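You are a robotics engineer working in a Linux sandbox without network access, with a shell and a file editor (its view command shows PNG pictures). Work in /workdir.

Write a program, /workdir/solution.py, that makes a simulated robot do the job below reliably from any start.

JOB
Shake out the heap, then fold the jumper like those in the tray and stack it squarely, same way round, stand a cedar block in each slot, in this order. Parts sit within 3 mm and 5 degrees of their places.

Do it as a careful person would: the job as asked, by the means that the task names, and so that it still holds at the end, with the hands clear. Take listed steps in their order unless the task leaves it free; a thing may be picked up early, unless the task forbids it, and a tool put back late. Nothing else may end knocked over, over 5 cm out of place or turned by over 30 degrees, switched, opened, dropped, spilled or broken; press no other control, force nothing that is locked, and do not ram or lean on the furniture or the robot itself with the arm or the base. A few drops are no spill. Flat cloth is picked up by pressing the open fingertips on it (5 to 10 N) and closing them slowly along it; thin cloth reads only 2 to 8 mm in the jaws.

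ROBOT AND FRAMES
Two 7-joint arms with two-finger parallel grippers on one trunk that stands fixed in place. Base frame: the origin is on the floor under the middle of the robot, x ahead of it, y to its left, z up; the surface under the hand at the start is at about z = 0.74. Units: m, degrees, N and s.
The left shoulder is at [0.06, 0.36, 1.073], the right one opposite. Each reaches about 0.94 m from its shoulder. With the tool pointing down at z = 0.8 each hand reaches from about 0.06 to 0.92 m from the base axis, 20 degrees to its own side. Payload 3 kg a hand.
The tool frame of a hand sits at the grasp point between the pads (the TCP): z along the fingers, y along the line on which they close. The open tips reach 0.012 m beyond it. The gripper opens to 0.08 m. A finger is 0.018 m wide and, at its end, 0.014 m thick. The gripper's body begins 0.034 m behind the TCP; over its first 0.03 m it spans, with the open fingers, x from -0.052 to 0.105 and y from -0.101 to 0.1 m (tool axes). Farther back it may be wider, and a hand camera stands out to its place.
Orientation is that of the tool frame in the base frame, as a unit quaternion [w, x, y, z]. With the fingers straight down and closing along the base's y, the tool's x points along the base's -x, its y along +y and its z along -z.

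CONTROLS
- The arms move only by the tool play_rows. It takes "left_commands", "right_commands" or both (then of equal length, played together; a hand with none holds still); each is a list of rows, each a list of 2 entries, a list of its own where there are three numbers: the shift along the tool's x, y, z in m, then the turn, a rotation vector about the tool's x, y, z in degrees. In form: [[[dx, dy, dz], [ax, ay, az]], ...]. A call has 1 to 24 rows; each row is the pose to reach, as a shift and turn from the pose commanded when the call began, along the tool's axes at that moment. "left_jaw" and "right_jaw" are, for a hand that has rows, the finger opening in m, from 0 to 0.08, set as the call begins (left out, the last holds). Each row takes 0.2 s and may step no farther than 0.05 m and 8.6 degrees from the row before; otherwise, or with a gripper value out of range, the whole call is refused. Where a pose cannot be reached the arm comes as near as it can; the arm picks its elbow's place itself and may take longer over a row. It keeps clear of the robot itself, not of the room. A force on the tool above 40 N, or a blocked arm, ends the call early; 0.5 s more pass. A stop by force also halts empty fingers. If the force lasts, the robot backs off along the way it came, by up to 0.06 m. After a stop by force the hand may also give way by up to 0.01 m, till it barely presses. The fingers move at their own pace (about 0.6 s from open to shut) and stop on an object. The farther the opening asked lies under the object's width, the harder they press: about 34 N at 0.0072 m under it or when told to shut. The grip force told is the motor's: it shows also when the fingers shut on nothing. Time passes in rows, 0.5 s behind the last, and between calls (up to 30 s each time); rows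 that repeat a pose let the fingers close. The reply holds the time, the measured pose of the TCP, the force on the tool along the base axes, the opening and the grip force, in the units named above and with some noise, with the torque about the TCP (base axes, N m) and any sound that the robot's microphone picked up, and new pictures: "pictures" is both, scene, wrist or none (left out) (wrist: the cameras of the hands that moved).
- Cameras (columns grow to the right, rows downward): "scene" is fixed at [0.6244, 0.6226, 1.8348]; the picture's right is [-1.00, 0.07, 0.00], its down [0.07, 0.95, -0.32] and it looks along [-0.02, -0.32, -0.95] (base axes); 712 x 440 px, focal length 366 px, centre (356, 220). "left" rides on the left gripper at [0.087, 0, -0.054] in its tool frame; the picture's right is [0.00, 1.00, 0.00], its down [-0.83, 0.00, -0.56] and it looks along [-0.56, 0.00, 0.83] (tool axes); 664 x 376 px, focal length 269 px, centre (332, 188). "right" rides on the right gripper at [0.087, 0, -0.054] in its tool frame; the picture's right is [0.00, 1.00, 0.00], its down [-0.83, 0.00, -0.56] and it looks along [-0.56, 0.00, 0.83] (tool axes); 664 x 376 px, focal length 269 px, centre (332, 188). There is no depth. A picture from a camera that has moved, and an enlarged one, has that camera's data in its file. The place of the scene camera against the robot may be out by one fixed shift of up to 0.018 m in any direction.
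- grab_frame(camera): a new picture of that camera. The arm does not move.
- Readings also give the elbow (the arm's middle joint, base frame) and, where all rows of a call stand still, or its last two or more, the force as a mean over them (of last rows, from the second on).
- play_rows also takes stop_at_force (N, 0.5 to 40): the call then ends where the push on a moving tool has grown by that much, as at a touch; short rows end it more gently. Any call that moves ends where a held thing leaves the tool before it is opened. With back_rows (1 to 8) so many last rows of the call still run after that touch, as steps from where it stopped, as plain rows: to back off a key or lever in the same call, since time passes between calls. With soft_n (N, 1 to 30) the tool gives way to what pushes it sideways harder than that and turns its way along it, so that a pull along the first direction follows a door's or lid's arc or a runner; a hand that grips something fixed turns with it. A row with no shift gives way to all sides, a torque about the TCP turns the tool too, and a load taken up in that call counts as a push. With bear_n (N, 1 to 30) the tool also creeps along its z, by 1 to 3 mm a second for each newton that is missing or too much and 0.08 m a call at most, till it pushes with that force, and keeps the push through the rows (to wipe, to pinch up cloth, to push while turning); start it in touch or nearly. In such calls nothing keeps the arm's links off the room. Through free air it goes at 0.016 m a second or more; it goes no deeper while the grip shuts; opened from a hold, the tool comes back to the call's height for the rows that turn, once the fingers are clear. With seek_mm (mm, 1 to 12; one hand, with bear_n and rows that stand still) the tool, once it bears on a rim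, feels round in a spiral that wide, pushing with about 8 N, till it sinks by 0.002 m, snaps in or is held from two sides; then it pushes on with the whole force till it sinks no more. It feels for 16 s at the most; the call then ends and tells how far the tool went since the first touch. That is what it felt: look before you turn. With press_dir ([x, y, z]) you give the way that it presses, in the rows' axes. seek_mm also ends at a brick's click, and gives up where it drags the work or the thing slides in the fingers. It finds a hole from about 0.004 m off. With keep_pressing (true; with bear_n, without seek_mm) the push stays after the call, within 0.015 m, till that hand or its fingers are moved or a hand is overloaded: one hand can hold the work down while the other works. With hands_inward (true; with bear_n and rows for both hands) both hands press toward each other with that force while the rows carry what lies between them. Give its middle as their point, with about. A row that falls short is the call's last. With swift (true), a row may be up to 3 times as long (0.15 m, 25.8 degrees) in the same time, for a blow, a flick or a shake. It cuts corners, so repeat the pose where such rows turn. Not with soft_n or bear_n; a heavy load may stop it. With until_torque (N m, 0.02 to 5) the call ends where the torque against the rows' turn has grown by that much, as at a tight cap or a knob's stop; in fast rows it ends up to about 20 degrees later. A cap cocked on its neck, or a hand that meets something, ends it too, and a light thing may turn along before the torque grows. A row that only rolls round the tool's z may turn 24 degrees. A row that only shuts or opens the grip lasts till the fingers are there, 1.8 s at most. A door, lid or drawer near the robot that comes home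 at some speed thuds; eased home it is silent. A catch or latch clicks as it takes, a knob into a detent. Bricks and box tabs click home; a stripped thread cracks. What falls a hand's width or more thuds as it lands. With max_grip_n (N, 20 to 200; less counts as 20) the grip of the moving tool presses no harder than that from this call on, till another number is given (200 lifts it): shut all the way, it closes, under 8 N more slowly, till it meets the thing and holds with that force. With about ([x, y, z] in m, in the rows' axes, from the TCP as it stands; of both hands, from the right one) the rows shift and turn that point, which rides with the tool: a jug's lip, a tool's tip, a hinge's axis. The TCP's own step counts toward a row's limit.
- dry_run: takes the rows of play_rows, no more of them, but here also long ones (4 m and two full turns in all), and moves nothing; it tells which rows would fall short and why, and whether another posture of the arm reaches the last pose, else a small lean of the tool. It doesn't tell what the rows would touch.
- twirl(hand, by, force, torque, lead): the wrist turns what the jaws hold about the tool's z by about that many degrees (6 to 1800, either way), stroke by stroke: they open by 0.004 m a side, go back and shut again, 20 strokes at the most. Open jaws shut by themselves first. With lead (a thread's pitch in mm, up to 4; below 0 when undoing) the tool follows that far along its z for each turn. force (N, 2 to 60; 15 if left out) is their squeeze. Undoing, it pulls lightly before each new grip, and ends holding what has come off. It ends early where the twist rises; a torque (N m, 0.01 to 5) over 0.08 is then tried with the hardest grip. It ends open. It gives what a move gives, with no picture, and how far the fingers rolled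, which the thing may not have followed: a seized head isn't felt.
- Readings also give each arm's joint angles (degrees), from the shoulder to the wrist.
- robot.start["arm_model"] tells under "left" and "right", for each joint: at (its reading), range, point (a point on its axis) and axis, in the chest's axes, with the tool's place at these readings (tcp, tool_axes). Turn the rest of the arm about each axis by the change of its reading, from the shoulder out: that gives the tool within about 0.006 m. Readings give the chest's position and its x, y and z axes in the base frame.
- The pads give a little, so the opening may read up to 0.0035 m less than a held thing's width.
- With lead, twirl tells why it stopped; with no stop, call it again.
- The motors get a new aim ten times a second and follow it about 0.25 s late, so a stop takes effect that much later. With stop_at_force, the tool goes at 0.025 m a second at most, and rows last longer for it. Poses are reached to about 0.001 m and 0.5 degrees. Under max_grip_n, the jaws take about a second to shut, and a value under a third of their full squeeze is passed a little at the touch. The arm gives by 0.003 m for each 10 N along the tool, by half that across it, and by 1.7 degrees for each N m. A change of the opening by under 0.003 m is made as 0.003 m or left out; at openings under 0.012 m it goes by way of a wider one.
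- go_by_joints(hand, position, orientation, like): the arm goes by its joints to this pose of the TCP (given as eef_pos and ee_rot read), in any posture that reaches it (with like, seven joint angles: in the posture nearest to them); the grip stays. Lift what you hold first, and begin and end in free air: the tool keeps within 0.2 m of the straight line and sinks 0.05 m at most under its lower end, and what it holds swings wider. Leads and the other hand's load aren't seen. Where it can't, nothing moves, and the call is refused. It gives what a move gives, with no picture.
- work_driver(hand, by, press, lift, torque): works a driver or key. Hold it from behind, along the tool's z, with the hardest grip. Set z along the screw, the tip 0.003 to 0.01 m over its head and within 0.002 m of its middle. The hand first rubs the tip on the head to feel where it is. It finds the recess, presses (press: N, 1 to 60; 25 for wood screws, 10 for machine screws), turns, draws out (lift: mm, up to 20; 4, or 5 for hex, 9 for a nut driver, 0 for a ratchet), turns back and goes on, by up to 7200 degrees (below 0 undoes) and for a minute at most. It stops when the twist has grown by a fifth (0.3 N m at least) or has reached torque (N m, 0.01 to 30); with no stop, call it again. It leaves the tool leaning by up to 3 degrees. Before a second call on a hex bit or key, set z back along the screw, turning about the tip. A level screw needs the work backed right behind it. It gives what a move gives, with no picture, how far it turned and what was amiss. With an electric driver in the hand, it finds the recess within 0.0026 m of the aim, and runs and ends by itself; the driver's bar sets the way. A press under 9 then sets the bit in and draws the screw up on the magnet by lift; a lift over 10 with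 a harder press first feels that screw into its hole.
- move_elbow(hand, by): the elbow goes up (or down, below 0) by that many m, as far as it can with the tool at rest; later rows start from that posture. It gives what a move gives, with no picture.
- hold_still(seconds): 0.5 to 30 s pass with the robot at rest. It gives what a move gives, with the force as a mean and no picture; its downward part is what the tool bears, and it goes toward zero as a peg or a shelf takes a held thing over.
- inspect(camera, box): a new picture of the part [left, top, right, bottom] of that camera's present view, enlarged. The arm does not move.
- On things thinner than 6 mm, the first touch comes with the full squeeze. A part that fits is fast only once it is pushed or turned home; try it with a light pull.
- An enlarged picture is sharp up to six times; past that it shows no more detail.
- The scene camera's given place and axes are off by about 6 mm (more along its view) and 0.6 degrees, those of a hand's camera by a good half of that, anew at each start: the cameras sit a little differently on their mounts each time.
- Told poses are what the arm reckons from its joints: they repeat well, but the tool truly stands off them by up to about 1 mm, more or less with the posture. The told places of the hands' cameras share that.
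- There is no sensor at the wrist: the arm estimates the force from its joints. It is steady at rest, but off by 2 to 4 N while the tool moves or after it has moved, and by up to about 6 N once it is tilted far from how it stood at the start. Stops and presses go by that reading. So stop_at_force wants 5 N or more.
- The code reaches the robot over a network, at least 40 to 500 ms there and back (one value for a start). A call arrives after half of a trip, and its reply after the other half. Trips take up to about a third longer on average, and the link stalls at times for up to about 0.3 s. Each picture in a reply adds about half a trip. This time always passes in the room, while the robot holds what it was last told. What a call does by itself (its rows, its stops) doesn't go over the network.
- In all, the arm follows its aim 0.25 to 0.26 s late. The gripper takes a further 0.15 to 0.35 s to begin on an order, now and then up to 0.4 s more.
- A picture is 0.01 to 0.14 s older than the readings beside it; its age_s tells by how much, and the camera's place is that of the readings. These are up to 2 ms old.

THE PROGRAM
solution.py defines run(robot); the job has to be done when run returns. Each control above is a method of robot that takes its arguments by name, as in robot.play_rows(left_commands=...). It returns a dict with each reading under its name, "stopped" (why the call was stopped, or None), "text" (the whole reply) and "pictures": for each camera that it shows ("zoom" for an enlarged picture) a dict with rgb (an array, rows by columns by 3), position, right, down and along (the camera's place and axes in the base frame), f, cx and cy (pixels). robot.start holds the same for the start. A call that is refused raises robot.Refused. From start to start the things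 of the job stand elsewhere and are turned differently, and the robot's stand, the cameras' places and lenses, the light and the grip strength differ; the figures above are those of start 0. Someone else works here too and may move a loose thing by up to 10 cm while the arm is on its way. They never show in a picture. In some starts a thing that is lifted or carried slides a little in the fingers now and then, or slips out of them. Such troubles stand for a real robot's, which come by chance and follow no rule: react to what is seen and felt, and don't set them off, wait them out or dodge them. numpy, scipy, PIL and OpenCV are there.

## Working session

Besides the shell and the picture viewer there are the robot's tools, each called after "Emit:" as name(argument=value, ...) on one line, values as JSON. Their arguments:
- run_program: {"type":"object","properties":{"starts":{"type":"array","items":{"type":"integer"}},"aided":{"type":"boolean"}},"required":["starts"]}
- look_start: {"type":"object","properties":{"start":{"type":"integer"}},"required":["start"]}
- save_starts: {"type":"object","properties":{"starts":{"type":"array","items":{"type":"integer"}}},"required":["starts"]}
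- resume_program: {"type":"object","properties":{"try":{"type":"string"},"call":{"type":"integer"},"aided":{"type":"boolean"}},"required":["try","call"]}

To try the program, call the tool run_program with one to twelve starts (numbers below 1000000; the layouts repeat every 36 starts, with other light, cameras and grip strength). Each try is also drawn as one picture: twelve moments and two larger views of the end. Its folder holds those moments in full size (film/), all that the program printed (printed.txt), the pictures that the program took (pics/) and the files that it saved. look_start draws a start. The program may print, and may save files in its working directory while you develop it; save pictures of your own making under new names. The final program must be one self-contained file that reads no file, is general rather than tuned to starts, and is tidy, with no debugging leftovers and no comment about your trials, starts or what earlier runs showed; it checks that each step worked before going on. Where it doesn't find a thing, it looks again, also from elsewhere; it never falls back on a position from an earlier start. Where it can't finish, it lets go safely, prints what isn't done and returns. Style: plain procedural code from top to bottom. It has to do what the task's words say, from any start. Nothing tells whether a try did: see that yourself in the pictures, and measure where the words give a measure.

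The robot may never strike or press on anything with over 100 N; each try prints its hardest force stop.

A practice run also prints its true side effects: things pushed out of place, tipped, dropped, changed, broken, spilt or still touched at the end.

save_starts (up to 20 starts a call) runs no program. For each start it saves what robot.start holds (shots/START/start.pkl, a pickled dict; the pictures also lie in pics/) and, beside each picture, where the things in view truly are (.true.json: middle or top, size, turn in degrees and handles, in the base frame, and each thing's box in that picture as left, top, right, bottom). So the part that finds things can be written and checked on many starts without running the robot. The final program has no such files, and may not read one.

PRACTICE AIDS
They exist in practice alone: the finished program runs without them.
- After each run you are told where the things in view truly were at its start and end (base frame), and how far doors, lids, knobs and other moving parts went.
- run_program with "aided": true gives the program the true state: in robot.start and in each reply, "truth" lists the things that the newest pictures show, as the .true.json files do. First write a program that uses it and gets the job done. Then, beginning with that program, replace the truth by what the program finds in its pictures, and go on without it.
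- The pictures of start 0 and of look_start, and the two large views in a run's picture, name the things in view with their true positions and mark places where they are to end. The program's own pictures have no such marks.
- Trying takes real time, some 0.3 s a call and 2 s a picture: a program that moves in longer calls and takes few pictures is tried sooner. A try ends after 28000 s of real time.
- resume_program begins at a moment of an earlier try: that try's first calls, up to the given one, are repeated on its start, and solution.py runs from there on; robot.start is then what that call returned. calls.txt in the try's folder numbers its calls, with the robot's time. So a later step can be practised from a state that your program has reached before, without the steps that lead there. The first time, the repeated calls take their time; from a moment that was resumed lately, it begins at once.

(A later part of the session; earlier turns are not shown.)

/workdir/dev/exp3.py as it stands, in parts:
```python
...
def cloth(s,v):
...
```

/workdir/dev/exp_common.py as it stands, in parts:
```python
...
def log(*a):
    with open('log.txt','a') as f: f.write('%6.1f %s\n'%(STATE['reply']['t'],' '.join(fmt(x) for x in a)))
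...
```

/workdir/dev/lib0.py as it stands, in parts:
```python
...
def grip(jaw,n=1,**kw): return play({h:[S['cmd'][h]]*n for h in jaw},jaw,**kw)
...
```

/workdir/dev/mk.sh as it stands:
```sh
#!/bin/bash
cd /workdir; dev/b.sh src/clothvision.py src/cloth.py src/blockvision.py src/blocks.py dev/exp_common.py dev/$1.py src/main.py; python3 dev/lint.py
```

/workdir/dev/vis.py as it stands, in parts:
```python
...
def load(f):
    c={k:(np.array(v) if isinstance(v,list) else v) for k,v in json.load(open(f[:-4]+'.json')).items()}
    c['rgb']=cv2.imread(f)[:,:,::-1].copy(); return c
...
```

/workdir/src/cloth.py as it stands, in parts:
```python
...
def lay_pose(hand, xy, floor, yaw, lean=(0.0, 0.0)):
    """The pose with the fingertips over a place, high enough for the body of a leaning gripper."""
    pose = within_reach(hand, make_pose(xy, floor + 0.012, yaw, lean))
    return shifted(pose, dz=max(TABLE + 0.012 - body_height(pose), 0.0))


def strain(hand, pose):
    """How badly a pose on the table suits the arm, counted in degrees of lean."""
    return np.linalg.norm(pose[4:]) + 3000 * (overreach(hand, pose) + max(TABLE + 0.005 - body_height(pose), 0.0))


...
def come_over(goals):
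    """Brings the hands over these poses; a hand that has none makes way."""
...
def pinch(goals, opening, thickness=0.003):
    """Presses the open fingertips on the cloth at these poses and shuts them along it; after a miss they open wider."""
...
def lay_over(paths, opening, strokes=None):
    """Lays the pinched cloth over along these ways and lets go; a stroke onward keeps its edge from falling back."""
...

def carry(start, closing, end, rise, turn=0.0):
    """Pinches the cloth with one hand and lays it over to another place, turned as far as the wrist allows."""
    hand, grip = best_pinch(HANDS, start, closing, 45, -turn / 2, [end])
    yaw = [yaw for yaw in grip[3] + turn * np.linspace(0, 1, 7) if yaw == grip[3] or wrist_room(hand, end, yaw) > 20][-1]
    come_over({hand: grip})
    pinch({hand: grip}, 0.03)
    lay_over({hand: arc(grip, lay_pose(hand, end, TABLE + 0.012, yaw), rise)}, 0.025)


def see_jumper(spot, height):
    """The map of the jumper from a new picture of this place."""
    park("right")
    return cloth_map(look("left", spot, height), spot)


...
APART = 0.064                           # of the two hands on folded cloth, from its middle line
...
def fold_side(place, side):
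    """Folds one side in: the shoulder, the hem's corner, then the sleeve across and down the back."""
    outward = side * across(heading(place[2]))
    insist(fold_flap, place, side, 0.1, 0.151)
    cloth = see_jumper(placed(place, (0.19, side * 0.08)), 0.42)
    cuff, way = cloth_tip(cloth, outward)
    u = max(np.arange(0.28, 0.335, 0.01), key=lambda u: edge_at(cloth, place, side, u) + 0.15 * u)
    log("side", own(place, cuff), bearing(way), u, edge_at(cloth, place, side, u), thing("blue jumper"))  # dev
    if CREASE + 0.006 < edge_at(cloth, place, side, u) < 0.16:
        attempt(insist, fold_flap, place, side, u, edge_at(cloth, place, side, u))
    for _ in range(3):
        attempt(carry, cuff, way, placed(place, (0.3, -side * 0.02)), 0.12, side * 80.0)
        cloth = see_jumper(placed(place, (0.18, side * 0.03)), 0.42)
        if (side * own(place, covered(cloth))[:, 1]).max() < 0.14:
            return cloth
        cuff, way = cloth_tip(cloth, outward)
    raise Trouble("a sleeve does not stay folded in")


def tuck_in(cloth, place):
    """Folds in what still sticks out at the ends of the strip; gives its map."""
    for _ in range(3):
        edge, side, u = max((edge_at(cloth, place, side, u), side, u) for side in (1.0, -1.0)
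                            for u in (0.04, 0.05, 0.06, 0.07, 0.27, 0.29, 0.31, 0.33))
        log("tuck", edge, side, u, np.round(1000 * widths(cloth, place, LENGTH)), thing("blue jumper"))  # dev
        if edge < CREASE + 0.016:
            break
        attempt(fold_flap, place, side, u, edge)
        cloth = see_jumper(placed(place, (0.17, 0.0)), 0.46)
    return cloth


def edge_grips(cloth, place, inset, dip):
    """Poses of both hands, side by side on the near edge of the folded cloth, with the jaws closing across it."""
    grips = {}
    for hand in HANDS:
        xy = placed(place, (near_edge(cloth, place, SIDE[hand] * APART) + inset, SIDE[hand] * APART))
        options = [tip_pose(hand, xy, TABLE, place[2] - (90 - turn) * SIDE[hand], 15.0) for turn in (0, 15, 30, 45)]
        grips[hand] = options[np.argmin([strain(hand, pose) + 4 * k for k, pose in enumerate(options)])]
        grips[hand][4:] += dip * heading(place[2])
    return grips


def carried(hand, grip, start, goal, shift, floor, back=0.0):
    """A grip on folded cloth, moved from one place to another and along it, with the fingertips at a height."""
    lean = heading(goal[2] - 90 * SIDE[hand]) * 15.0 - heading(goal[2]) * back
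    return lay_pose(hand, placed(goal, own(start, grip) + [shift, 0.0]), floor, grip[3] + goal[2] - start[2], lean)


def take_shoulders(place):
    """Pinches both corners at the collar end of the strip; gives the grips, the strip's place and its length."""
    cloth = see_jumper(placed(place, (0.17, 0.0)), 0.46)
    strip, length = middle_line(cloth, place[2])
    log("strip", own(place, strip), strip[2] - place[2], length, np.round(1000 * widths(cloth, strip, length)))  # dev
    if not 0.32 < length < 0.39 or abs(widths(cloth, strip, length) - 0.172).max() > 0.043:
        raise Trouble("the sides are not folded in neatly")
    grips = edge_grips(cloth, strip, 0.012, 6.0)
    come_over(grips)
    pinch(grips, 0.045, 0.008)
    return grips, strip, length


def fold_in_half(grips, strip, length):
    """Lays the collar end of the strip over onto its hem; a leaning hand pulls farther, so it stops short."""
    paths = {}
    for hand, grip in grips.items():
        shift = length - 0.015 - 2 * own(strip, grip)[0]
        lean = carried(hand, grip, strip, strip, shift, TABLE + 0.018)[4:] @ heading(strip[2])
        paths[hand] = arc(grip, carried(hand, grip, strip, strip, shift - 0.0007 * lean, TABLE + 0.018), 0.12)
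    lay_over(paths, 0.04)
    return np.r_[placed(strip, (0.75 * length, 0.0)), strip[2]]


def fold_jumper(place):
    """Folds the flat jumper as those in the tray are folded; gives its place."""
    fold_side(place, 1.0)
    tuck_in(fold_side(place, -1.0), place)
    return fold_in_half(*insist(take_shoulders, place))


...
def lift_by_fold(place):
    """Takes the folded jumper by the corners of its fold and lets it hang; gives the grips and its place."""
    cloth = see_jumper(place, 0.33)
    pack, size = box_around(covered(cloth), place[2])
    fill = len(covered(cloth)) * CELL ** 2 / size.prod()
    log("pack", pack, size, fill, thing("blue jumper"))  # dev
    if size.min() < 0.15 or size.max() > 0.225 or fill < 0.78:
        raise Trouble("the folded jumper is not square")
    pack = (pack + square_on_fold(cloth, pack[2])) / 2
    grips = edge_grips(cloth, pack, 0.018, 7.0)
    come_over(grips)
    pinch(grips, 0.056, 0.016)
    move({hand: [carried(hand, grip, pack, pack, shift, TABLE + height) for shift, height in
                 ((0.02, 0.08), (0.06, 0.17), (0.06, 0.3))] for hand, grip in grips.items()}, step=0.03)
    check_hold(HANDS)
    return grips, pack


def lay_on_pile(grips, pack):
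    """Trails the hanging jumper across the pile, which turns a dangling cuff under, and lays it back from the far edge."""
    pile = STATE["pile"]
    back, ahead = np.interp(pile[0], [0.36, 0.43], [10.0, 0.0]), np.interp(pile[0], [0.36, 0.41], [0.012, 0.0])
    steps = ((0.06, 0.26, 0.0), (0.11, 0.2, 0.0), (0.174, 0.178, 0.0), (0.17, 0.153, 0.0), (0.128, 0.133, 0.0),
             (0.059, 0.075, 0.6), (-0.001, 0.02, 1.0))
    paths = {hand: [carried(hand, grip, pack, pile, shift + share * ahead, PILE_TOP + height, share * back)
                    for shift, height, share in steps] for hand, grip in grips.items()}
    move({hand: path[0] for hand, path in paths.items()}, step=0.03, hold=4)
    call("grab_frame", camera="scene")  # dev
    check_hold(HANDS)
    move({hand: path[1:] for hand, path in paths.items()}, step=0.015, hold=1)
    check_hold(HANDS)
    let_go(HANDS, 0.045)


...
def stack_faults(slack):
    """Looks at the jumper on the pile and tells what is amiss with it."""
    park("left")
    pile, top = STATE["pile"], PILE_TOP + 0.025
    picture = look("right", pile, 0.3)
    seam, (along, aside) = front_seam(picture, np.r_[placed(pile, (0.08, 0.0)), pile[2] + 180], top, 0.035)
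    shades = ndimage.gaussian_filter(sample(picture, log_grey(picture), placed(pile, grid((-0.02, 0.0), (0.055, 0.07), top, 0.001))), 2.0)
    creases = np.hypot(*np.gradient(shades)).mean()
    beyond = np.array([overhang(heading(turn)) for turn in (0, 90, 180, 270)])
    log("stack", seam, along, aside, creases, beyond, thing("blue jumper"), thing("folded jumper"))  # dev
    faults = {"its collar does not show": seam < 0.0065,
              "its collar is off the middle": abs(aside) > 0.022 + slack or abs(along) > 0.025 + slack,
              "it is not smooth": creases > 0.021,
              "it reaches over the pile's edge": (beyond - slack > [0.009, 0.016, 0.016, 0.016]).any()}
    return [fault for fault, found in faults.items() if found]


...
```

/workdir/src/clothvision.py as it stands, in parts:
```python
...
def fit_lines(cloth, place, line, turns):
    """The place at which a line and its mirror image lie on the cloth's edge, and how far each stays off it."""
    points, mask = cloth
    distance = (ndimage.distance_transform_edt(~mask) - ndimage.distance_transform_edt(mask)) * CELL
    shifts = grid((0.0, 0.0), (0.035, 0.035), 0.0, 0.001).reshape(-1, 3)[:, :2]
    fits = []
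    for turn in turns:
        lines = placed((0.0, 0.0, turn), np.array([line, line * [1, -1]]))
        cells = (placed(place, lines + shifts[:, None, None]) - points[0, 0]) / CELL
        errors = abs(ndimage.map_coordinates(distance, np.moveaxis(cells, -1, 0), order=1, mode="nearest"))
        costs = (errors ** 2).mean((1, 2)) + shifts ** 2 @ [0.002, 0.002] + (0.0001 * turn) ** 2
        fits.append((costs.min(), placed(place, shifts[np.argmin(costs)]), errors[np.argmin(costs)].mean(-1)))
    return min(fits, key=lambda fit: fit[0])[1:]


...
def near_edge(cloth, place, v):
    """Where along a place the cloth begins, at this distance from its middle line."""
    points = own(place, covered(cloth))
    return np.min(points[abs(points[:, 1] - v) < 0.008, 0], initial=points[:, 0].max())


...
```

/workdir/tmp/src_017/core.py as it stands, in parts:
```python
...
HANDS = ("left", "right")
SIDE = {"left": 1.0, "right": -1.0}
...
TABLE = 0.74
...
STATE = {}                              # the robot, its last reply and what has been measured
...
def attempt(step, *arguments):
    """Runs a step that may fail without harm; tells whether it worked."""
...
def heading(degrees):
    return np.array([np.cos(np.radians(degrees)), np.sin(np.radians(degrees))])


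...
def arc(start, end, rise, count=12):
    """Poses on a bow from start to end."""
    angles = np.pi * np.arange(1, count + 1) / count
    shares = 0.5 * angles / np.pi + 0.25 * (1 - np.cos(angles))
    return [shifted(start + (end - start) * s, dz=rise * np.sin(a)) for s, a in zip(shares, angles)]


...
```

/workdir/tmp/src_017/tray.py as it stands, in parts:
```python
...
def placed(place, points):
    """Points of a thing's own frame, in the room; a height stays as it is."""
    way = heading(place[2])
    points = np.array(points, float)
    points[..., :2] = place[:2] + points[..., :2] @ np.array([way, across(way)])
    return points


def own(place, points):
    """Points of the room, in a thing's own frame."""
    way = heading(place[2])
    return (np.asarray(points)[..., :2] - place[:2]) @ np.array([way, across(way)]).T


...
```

View /workdir/view/a.png

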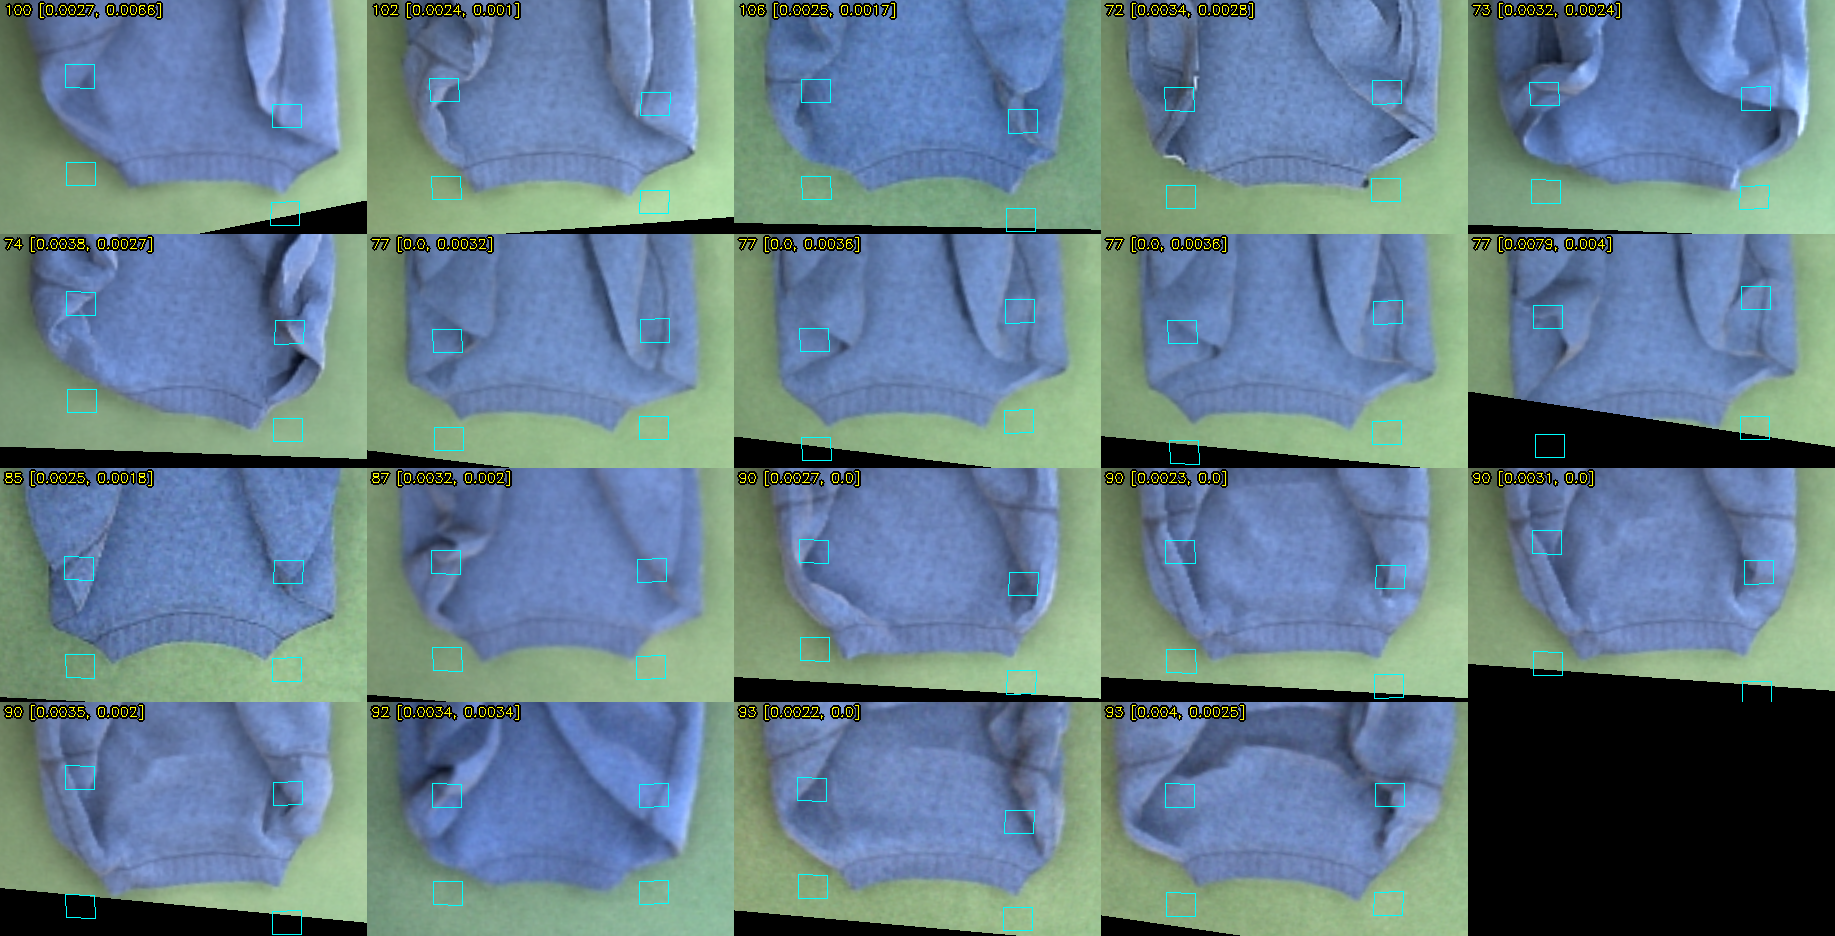

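```bash
cd /workdir && cp -r src tmp/src_018 && python3 - <<'EOF'
p='src/cloth.py'; s=open(p).read()
def rep(a,b):
    global s
    assert s.count(a)==1,(s.count(a),a)
    s=s.replace(a,b)
rep('''def carry(start, closing, end, rise, turn=0.0):
    """Pinches the cloth with one hand and lays it over to another place, turned as far as the wrist allows."""
''','''def carry(start, closing, end, rise, turn=0.0, bend=None):
    """Pinches the cloth with one hand and lays it over to another place, turned as far as the wrist allows.
    With a bend, all but its last 0.1 m is let down there first."""
''')
rep('''    come_over({hand: grip})
    pinch({hand: grip}, 0.03)
    lay_over({hand: arc(grip, lay_pose(hand, end, TABLE + 0.012, yaw), rise)}, 0.025)
''','''    goal = lay_pose(hand, end, TABLE + 0.012, yaw)
    path = arc(grip, goal, rise)
    if bend is not None:
        stop = lay_pose(hand, bend, TABLE + 0.1, 0.25 * grip[3] + 0.75 * yaw)
        path = arc(grip, stop, rise) + arc(stop, goal, 0.015, 4)
    come_over({hand: grip})
    pinch({hand: grip}, 0.03)
    lay_over({hand: path}, 0.025)
''')
rep('''    """Folds one side in: the shoulder, the hem's corner, then the sleeve across and down the back."""
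''','''    """Folds one side in: the shoulder, the hem's corner, then the sleeve. That goes across the back first
    and only then down it, so that its lower part is too short to slip out of the folded jumper."""
''')
rep('''        attempt(carry, cuff, way, placed(place, (0.3, -side * 0.02)), 0.12, side * 80.0)
''','''        bend, end = placed(place, [(0.175, -side * 0.045), (0.28, -side * 0.028)])
        attempt(carry, cuff, way, end, 0.1, side * 90.0, bend)
''')
rep('''        cloth = see_jumper(placed(place, (0.17, 0.0)), 0.46)
    return cloth
''','''        cloth = see_jumper(placed(place, (0.165, 0.0)), 0.48)
    return cloth
''')
rep('''def edge_grips(cloth, place, inset, dip):
    """Poses of both hands, side by side on the near edge of the folded cloth, with the jaws closing across it."""
    grips = {}
    for hand in HANDS:
        xy = placed(place, (near_edge(cloth, place, SIDE[hand] * APART) + inset, SIDE[hand] * APART))
''','''def edge_grips(cloth, place, inset, least, dip):
    """Poses of both hands, side by side on the near edge of the folded cloth, with the jaws closing across it.
    They lie at least so far along the place, and farther in after each miss."""
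    grips = {}
    for hand in HANDS:
        u = max(near_edge(cloth, place, SIDE[hand] * APART) + inset, least) + 0.003 * min(STATE["misses"], 3)
        xy = placed(place, (u, SIDE[hand] * APART))
''')
rep('''    cloth = see_jumper(placed(place, (0.17, 0.0)), 0.46)
    strip, length''','''    cloth = see_jumper(placed(place, (0.16, 0.0)), 0.48)
    strip, length''')
rep('edge_grips(cloth, strip, 0.012, 6.0)','edge_grips(cloth, strip, 0.012, 0.023, 6.0)')
rep('edge_grips(cloth, pack, 0.018, 7.0)','edge_grips(cloth, pack, 0.018, -0.1, 7.0)')
a=s.index('def fold_in_half'); b=s.index('def fold_jumper')
s=s[:a]+'''def half_turn(hand, grip, strip, length, place):
    """The way of a grip at the collar end of the strip: along the table to a place, then over onto the hem.
    A leaning hand pulls the cloth farther, so it stops short."""
    shift = length - 0.011 - 2 * own(strip, grip)[0]
    lean = carried(hand, grip, strip, place, shift, TABLE + 0.018)[4:] @ heading(place[2])
    start = carried(hand, grip, strip, place, 0.0, TABLE + 0.008)
    return [start] + arc(start, carried(hand, grip, strip, place, shift - 0.0007 * lean, TABLE + 0.018), 0.115)


def fold_in_half(grips, strip, length):
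    """Lays the collar end of the strip over onto its hem, drawn nearer first if that is hard to reach."""
    choices = []
    for pull in np.arange(0.0, 0.17, 0.02):
        place = np.r_[placed(strip, (-pull, 0.0)), strip[2]]
        paths = {hand: half_turn(hand, grip, strip, length, place) for hand, grip in grips.items()}
        worst = max(strain(hand, path[k]) for hand, path in paths.items() for k in (0, -1))
        choices.append((max(worst, 28.0) + 10 * pull, place, paths))
    _, place, paths = min(choices, key=lambda choice: choice[0])
    log("pull", own(strip, place), [path[k] for path in paths.values() for k in (0, -1)])  # dev
    lay_over(paths, 0.04)
    return np.r_[placed(place, (0.75 * length, 0.0)), place[2]]


'''+s[b:]
rep('''    steps = ((0.06, 0.26, 0.0), (0.11, 0.2, 0.0), (0.174, 0.178, 0.0), (0.17, 0.153, 0.0), (0.128, 0.133, 0.0),
             (0.059, 0.075, 0.6), (-0.001, 0.02, 1.0))
''','''    steps = ((0.06, 0.26, 0.0), (0.11, 0.2, 0.0), (0.176, 0.178, 0.0), (0.173, 0.153, 0.0), (0.132, 0.133, 0.0),
             (0.063, 0.075, 0.6), (0.003, 0.02, 1.0))
''')
rep('abs(along) > 0.025 + slack','abs(along) > 0.029 + slack')
rep('[0.009, 0.016, 0.016, 0.016]','[0.005, 0.016, 0.016, 0.016]')
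open(p,'w').write(s)
p='src/clothvision.py'; s=open(p).read()
rep('(0.035, 0.035), 0.0, 0.001)','(0.035, 0.045), 0.0, 0.001)')
open(p,'w').write(s)
EOF
sed -i "s/np.interp(pile\[0\], \[0.36, 0.41\], \[0.012, 0.0\])/np.interp(pile[0], [0.36, 0.41], [0.008, 0.0])/" src/cloth.py
dev/mk.sh exp14; rm -f tmp/log.txt; python3 dev/dry.py 0 13 2 18 21 34; grep pull tmp/log.txt | cut -c1-330
```

```text
unused ['json', 'rep', 'time']
== 0 0.432 -0.06
Not done neatly: the jumper is stacked, but its collar does not show.
   146 calls; lookl:24/0/145/50 drapel:26/0/105/44 lookr:24/0/205/67 turn_heml:30/0/27/52 turn_hemr:46/0/11/137 shake_outr:46/0/88/88 fold_flapl:23/0/54/95 fold_in_halfr:25/0/12/142 lift_by_foldr:25/0/34/88 put_downr:23/0/285/88
== 13 0.532 -0.36
Not done neatly: the jumper is stacked, but its collar does not show.
   146 calls; lookl:24/0/145/36 take_endl:38/0/24/65 drapel:43/0/69/54 lookr:24/0/207/83 turn_hemr:27/0/12/147 shake_outr:26/0/92/115 fold_flapl:23/0/53/83 lay_on_pilel:24/0/96/133 put_downr:23/0/285/115
== 2 0.432 -0.46
Not done neatly: the jumper is stacked, but its collar does not show.
   147 calls; lookl:24/0/145/31 drapel:48/0/105/29 lookr:24/0/205/87 fold_flapl:23/0/54/77 lay_on_pilel:32/0/93/139 put_downr:23/0/285/123
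== 18 0.432 -0.56
Not done neatly: the jumper is stacked, but its collar does not show.
Not done neatly: the jumper is stacked, but it is not smooth.
   147 calls; lookl:24/0/143/32 drapel:66/0/82/86 lookr:24/0/205/90 fold_flapl:23/0/52/64 lay_on_pilel:29/0/93/139 put_downr:23/0/285/144
== 21 0.382 -0.71
Not done neatly: the jumper is stacked, but its collar does not show.
   147 calls; lookl:24/0/139/31 drapel:66/0/72/88 lookr:24/0/201/85 fold_flapl:23/0/49/64 put_downr:23/0/285/147
== 34 0.432 -0.16
Not done neatly: the jumper is stacked, but its collar does not show.
   146 calls; lookl:24/0/145/44 drapel:32/0/105/37 lookr:24/0/206/75 turn_heml:45/0/10/114 turn_hemr:24/0/13/141 shake_outr:24/0/94/96 fold_flapl:23/0/54/89 put_downr:23/0/285/96
 271.4 pull [-0.02, 0.0] [[0.3292, 0.403, 0.76, -60.0636, -3.9665, -15.6313], [0.6239, 0.4027, 0.77, -60.0636, -0.0166, -15.0], [0.3289, 0.2722, 0.76, 89.9364, 0.0166, 15.0], [0.6172, 0.2719, 0.7705, 89.9364, 7.9532, 24.0006]]
 273.0 pull [0.0, 0.0] [[0.449, 0.2261, 0.76, -90.0, 0.0, -15.0], [0.744, 0.2261, 0.77, -90.0, 0.0, -15.0], [0.449, 0.0919, 0.76, 90.0, 0.0, 15.0], [0.7405, 0.0919, 0.77, 90.0, 4.1652, 17.766]]
 272.0 pull [0.0, 0.0] [[0.407, 0.1811, 0.76, -90.0, 0.0, -15.0], [0.702, 0.1811, 0.77, -90.0, 0.0, -15.0], [0.407, 0.0469, 0.76, 90.0, 0.0, 15.0], [0.702, 0.0469, 0.77, 90.0, 0.0, 15.0]]
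 280.1 pull [0.0, 0.0] [[0.407, -0.0339, 0.76, -90.0, 0.0, -15.0], [0.702, -0.0339, 0.77, -90.0, 0.0, -15.0], [0.407, -0.1681, 0.76, 90.0, 0.0, 15.0], [0.702, -0.1681, 0.77, 90.0, 0.0, 15.0]]
 279.3 pull [0.0, 0.0] [[0.407, -0.0439, 0.76, -90.0, 0.0, -15.0], [0.702, -0.0439, 0.77, -90.0, 0.0, -15.0], [0.407, -0.1781, 0.76, 90.0, 0.0, 15.0], [0.702, -0.1781, 0.77, 90.0, 0.0, 15.0]]
 271.8 pull [0.0, 0.0] [[0.3671, 0.3464, 0.76, -90.0636, -0.0166, -15.0], [0.6621, 0.3461, 0.77, -90.0636, -0.0166, -15.0], [0.3669, 0.2122, 0.76, 89.9364, 0.0166, 15.0], [0.6579, 0.2119, 0.77, 89.9364, 4.7139, 19.4928]]
```

```bash
cd /workdir && cat > tmp/t40.py <<'EOF'
import sys,os,pickle; sys.path.insert(0,'/workdir/dev'); os.chdir('/workdir/tmp')
from fake import *
G={}; exec(open('/workdir/solution.py').read(),G); S=G['STATE']; G['log']=lambda *a:None
st=pickle.load(open('/workdir/shots/0/start.pkl','rb'))
class R: start=st
S.update(robot=R,misses=0)
for h in ('left','right'): print(h,st['arm_model'][h]['range'])
from scipy.optimize import least_squares
def ik(hand,pose,q0):
    rg=np.array(st['arm_model'][hand]['range']); W=G['rotation'](pose).as_matrix()
    def f(q):
        p,a=G['tool_at'](hand,q); return np.r_[1000*(p-pose[:3]),100*(a-W).ravel(),0.01*(q-q0)]
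    r=least_squares(f,np.clip(q0,rg[:,0]+2.1,rg[:,1]-2.1),bounds=(rg[:,0]+2,rg[:,1]-2)); return r.x,np.linalg.norm(r.fun[:12])
for strip in ([0.465,0.325,-1],[0.44,0.266,1],[0.473,0.117,2],[0.45,0.15,4],[0.49,-0.10,-4],[0.5,-0.055,5],[0.465,-0.065,-11]):
    strip=np.array(strip,float); P=G['grid'](strip[:2]+[0.18,0],(0.25,0.2),0,0.002)[...,:2]; o=G['own'](strip,P); cloth=(P,(o[...,0]>0.01)&(o[...,0]<0.36)&(abs(o[...,1])<0.09))
    grips=G['edge_grips'](cloth,strip,0.012,0.023,6.0); got={}
    G['lay_over']=lambda paths,o:got.update(paths); pl=G['fold_in_half'](grips,strip,0.36)
    print('strip',strip,'pull',np.round(0.27-G['own'](strip,pl)[0],3))
    for h in ('left','right'):
        q=G['easy_posture'](h,grips[h]); out=[]
        for p in [grips[h],(grips[h]+got[h][0])/2]+got[h]:
            q,e=ik(h,G['within_reach'](h,p),q); out.append((p,q,e))
        for p,q,e in (out[0],out[2],out[-1]): print('   ',h[0],np.round(p,3).tolist()[:3],np.round(p[3:]).tolist(),np.round(q).astype(int).tolist(),round(e,1))
        print('     worst',round(max(e for p,q,e in out),1))
EOF
python3 tmp/t40.py
```

```text
left [[-164.0, 164.0], [-99.0, 99.0], [-164.0, 164.0], [6.0, 174.0], [-164.0, 164.0], [-33.0, 179.0], [-209.0, 119.0]]
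right [[-164.0, 164.0], [-99.0, 99.0], [-164.0, 164.0], [6.0, 174.0], [-164.0, 164.0], [-33.0, 179.0], [-209.0, 119.0]]
strip [ 0.465  0.325 -1.   ] pull 0.14
    l [0.489, 0.392, 0.754] [-91.0, 6.0, -15.0] [-46, 30, 33, 149, 1, 4, -108] 0.0
    l [0.349, 0.394, 0.76] [-91.0, -0.0, -15.0] [-63, 21, 42, 169, -1, 1, -112] 0.0
    l [0.652, 0.389, 0.77] [-91.0, -0.0, -15.0] [-45, 47, 39, 114, -25, 33, -85] 0.0
     worst 0.0
    r [0.487, 0.258, 0.754] [89.0, 6.0, 15.0] [51, 56, 4, 86, 1, 22, -36] 0.0
    r [0.347, 0.26, 0.76] [89.0, 0.0, 15.0] [57, 47, 8, 104, 3, 17, -30] 0.0
    r [0.641, 0.255, 0.774] [89.0, 10.0, 25.0] [39, 72, 11, 56, 4, 28, -52] 0.0
     worst 0.0
strip [0.44  0.266 1.   ] pull 0.08
    l [0.462, 0.333, 0.754] [-89.0, 6.0, -15.0] [-40, 29, 34, 155, -1, -3, -98] 0.0
    l [0.382, 0.332, 0.76] [-89.0, 0.0, -15.0] [-48, 23, 40, 166, -2, -2, -97] 0.0
    l [0.685, 0.337, 0.77] [-89.0, 0.0, -15.0] [-36, 49, 36, 108, -22, 34, -80] 0.0
     worst 0.0
    r [0.464, 0.199, 0.754] [91.0, 6.0, 15.0] [48, 48, 6, 103, 1, 14, -40] 0.0
    r [0.384, 0.198, 0.76] [91.0, -0.0, 15.0] [48, 43, 12, 112, 4, 13, -39] 0.0
    r [0.68, 0.203, 0.77] [91.0, 8.0, 23.0] [34, 72, 12, 56, 3, 32, -58] 0.0
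     worst 0.0
strip [0.473 0.117 2.   ] pull 0.0
    l [0.494, 0.185, 0.754] [-88.0, 7.0, -15.0] [-10, 31, 26, 146, -1, -5, -76] 0.0
    l [0.494, 0.185, 0.76] [-88.0, 1.0, -15.0] [-14, 31, 30, 144, 0, 6, -77] 0.0
    l [0.796, 0.195, 0.77] [-88.0, 1.0, -15.0] [-6, 62, 23, 72, -8, 46, -78] 0.0
     worst 0.0
    r [0.498, 0.051, 0.754] [92.0, 5.0, 15.0] [28, 40, 14, 122, 1, 5, -55] 0.0
    r [0.498, 0.051, 0.76] [92.0, -1.0, 15.0] [22, 40, 19, 120, 3, 13, -58] 0.0
    r [0.788, 0.061, 0.773] [92.0, 13.0, 23.0] [19, 72, 17, 57, 0, 31, -71] 0.0
     worst 0.0
strip [0.45 0.15 4.  ] pull 0.0
    l [0.468, 0.219, 0.754] [-86.0, 7.0, -15.0] [-16, 30, 27, 152, -2, -8, -77] 0.0
    l [0.468, 0.219, 0.76] [-86.0, 1.0, -15.0] [-21, 29, 32, 150, -1, 2, -77] 0.0
    l [0.771, 0.24, 0.77] [-86.0, 1.0, -15.0] [-14, 57, 26, 84, -11, 41, -77] 0.0
     worst 0.0
    r [0.478, 0.085, 0.754] [94.0, 5.0, 15.0] [33, 40, 13, 121, 1, 6, -53] 0.0
    r [0.478, 0.085, 0.76] [94.0, -1.0, 15.0] [27, 40, 18, 118, 3, 14, -56] 0.0
    r [0.765, 0.105, 0.775] [94.0, 13.0, 24.0] [22, 73, 17, 56, 1, 29, -70] 0.0
     worst 0.0
strip [ 0.49 -0.1  -4.  ] pull 0.02
    l [0.518, -0.035, 0.754] [-94.0, 5.0, -15.0] [24, 40, 15, 121, 1, 7, -60] 0.0
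    l [0.498, -0.033, 0.76] [-94.0, -1.0, -15.0] [20, 39, 20, 122, 3, 13, -62] 0.0
    l [0.787, -0.053, 0.77] [-94.0, 12.0, -22.0] [18, 73, 17, 56, 0, 33, -73] 0.0
     worst 0.0
    r [0.508, -0.169, 0.754] [86.0, 7.0, 15.0] [-6, 32, 24, 143, 0, -3, -72] 0.0
    r [0.488, -0.167, 0.76] [86.0, 1.0, 15.0] [-11, 30, 29, 144, 1, 4, -73] 0.0
    r [0.791, -0.188, 0.77] [86.0, 1.0, 15.0] [-6, 61, 23, 75, -7, 44, -76] 0.0
     worst 0.0
strip [ 0.5   -0.055  5.   ] pull 0.0
    l [0.517, 0.014, 0.754] [-85.0, 7.0, -14.0] [21, 37, 14, 128, 0, 2, -54] 0.0
    l [0.517, 0.014, 0.76] [-85.0, 1.0, -15.0] [15, 37, 20, 126, 2, 10, -57] 0.0
    l [0.813, 0.04, 0.77] [-85.0, 8.0, -18.0] [12, 71, 16, 56, -1, 41, -69] 0.0
     worst 0.0
    r [0.529, -0.12, 0.754] [95.0, 5.0, 15.0] [0, 35, 23, 135, 1, 3, -78] 0.0
    r [0.529, -0.12, 0.76] [95.0, -1.0, 15.0] [-3, 34, 26, 132, 2, 12, -78] 0.0
    r [0.824, -0.094, 0.77] [95.0, 5.0, 17.0] [6, 71, 20, 56, -4, 46, -81] 0.0
     worst 0.0
strip [  0.465  -0.065 -11.   ] pull 0.0
    l [0.5, -0.004, 0.754] [-101.0, 3.0, -16.0] [18, 38, 19, 127, 1, 5, -70] 0.0
    l [0.5, -0.004, 0.76] [-101.0, -3.0, -15.0] [14, 38, 22, 124, 2, 15, -72] 0.0
    l [0.783, -0.058, 0.77] [-101.0, 11.0, -23.0] [18, 73, 19, 56, -1, 33, -80] 0.0
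     worst 0.0
    r [0.475, -0.135, 0.754] [79.0, 9.0, 14.0] [6, 31, 19, 147, -1, -9, -57] 0.0
    r [0.475, -0.135, 0.76] [79.0, 3.0, 15.0] [-4, 30, 27, 145, -2, 0, -59] 0.0
    r [0.772, -0.193, 0.77] [79.0, 3.0, 15.0] [-7, 57, 23, 84, -8, 38, -68] 0.0
     worst 0.0
```

```bash
cd /workdir && sed -i 's/    for pull in np.arange(0.0, 0.17, 0.02):/    for pull in np.arange(0.0, max(strip[0] - 0.335, 0.01), 0.02):/' src/cloth.py && cat > dev/exp15.py <<'EOF'
VAR={}
LAST_ROUND,LAST_SHAKE=50.0,150.0
def stand_blocks(): pass
def return_tray(): pass
EOF
dev/mk.sh exp15; python3 dev/dry.py 0 21 | cut -c1-300
```

```text
unused ['json', 'rep', 'time']
== 0 0.432 -0.06
Not done neatly: the jumper is stacked, but its collar does not show.
   146 calls; lookl:24/0/145/50 drapel:26/0/105/44 lookr:24/0/205/67 turn_heml:30/0/27/52 turn_hemr:46/0/11/137 shake_outr:46/0/88/88 fold_flapl:23/0/54/95 fold_in_halfr:30/0/12/143 lift_by_foldr:30/0/34/88 put_downr:23/0/285/88
== 21 0.382 -0.71
Not done neatly: the jumper is stacked, but its collar does not show.
   147 calls; lookl:24/0/139/31 drapel:66/0/72/88 lookr:24/0/201/85 fold_flapl:23/0/49/64 put_downr:23/0/285/147
```

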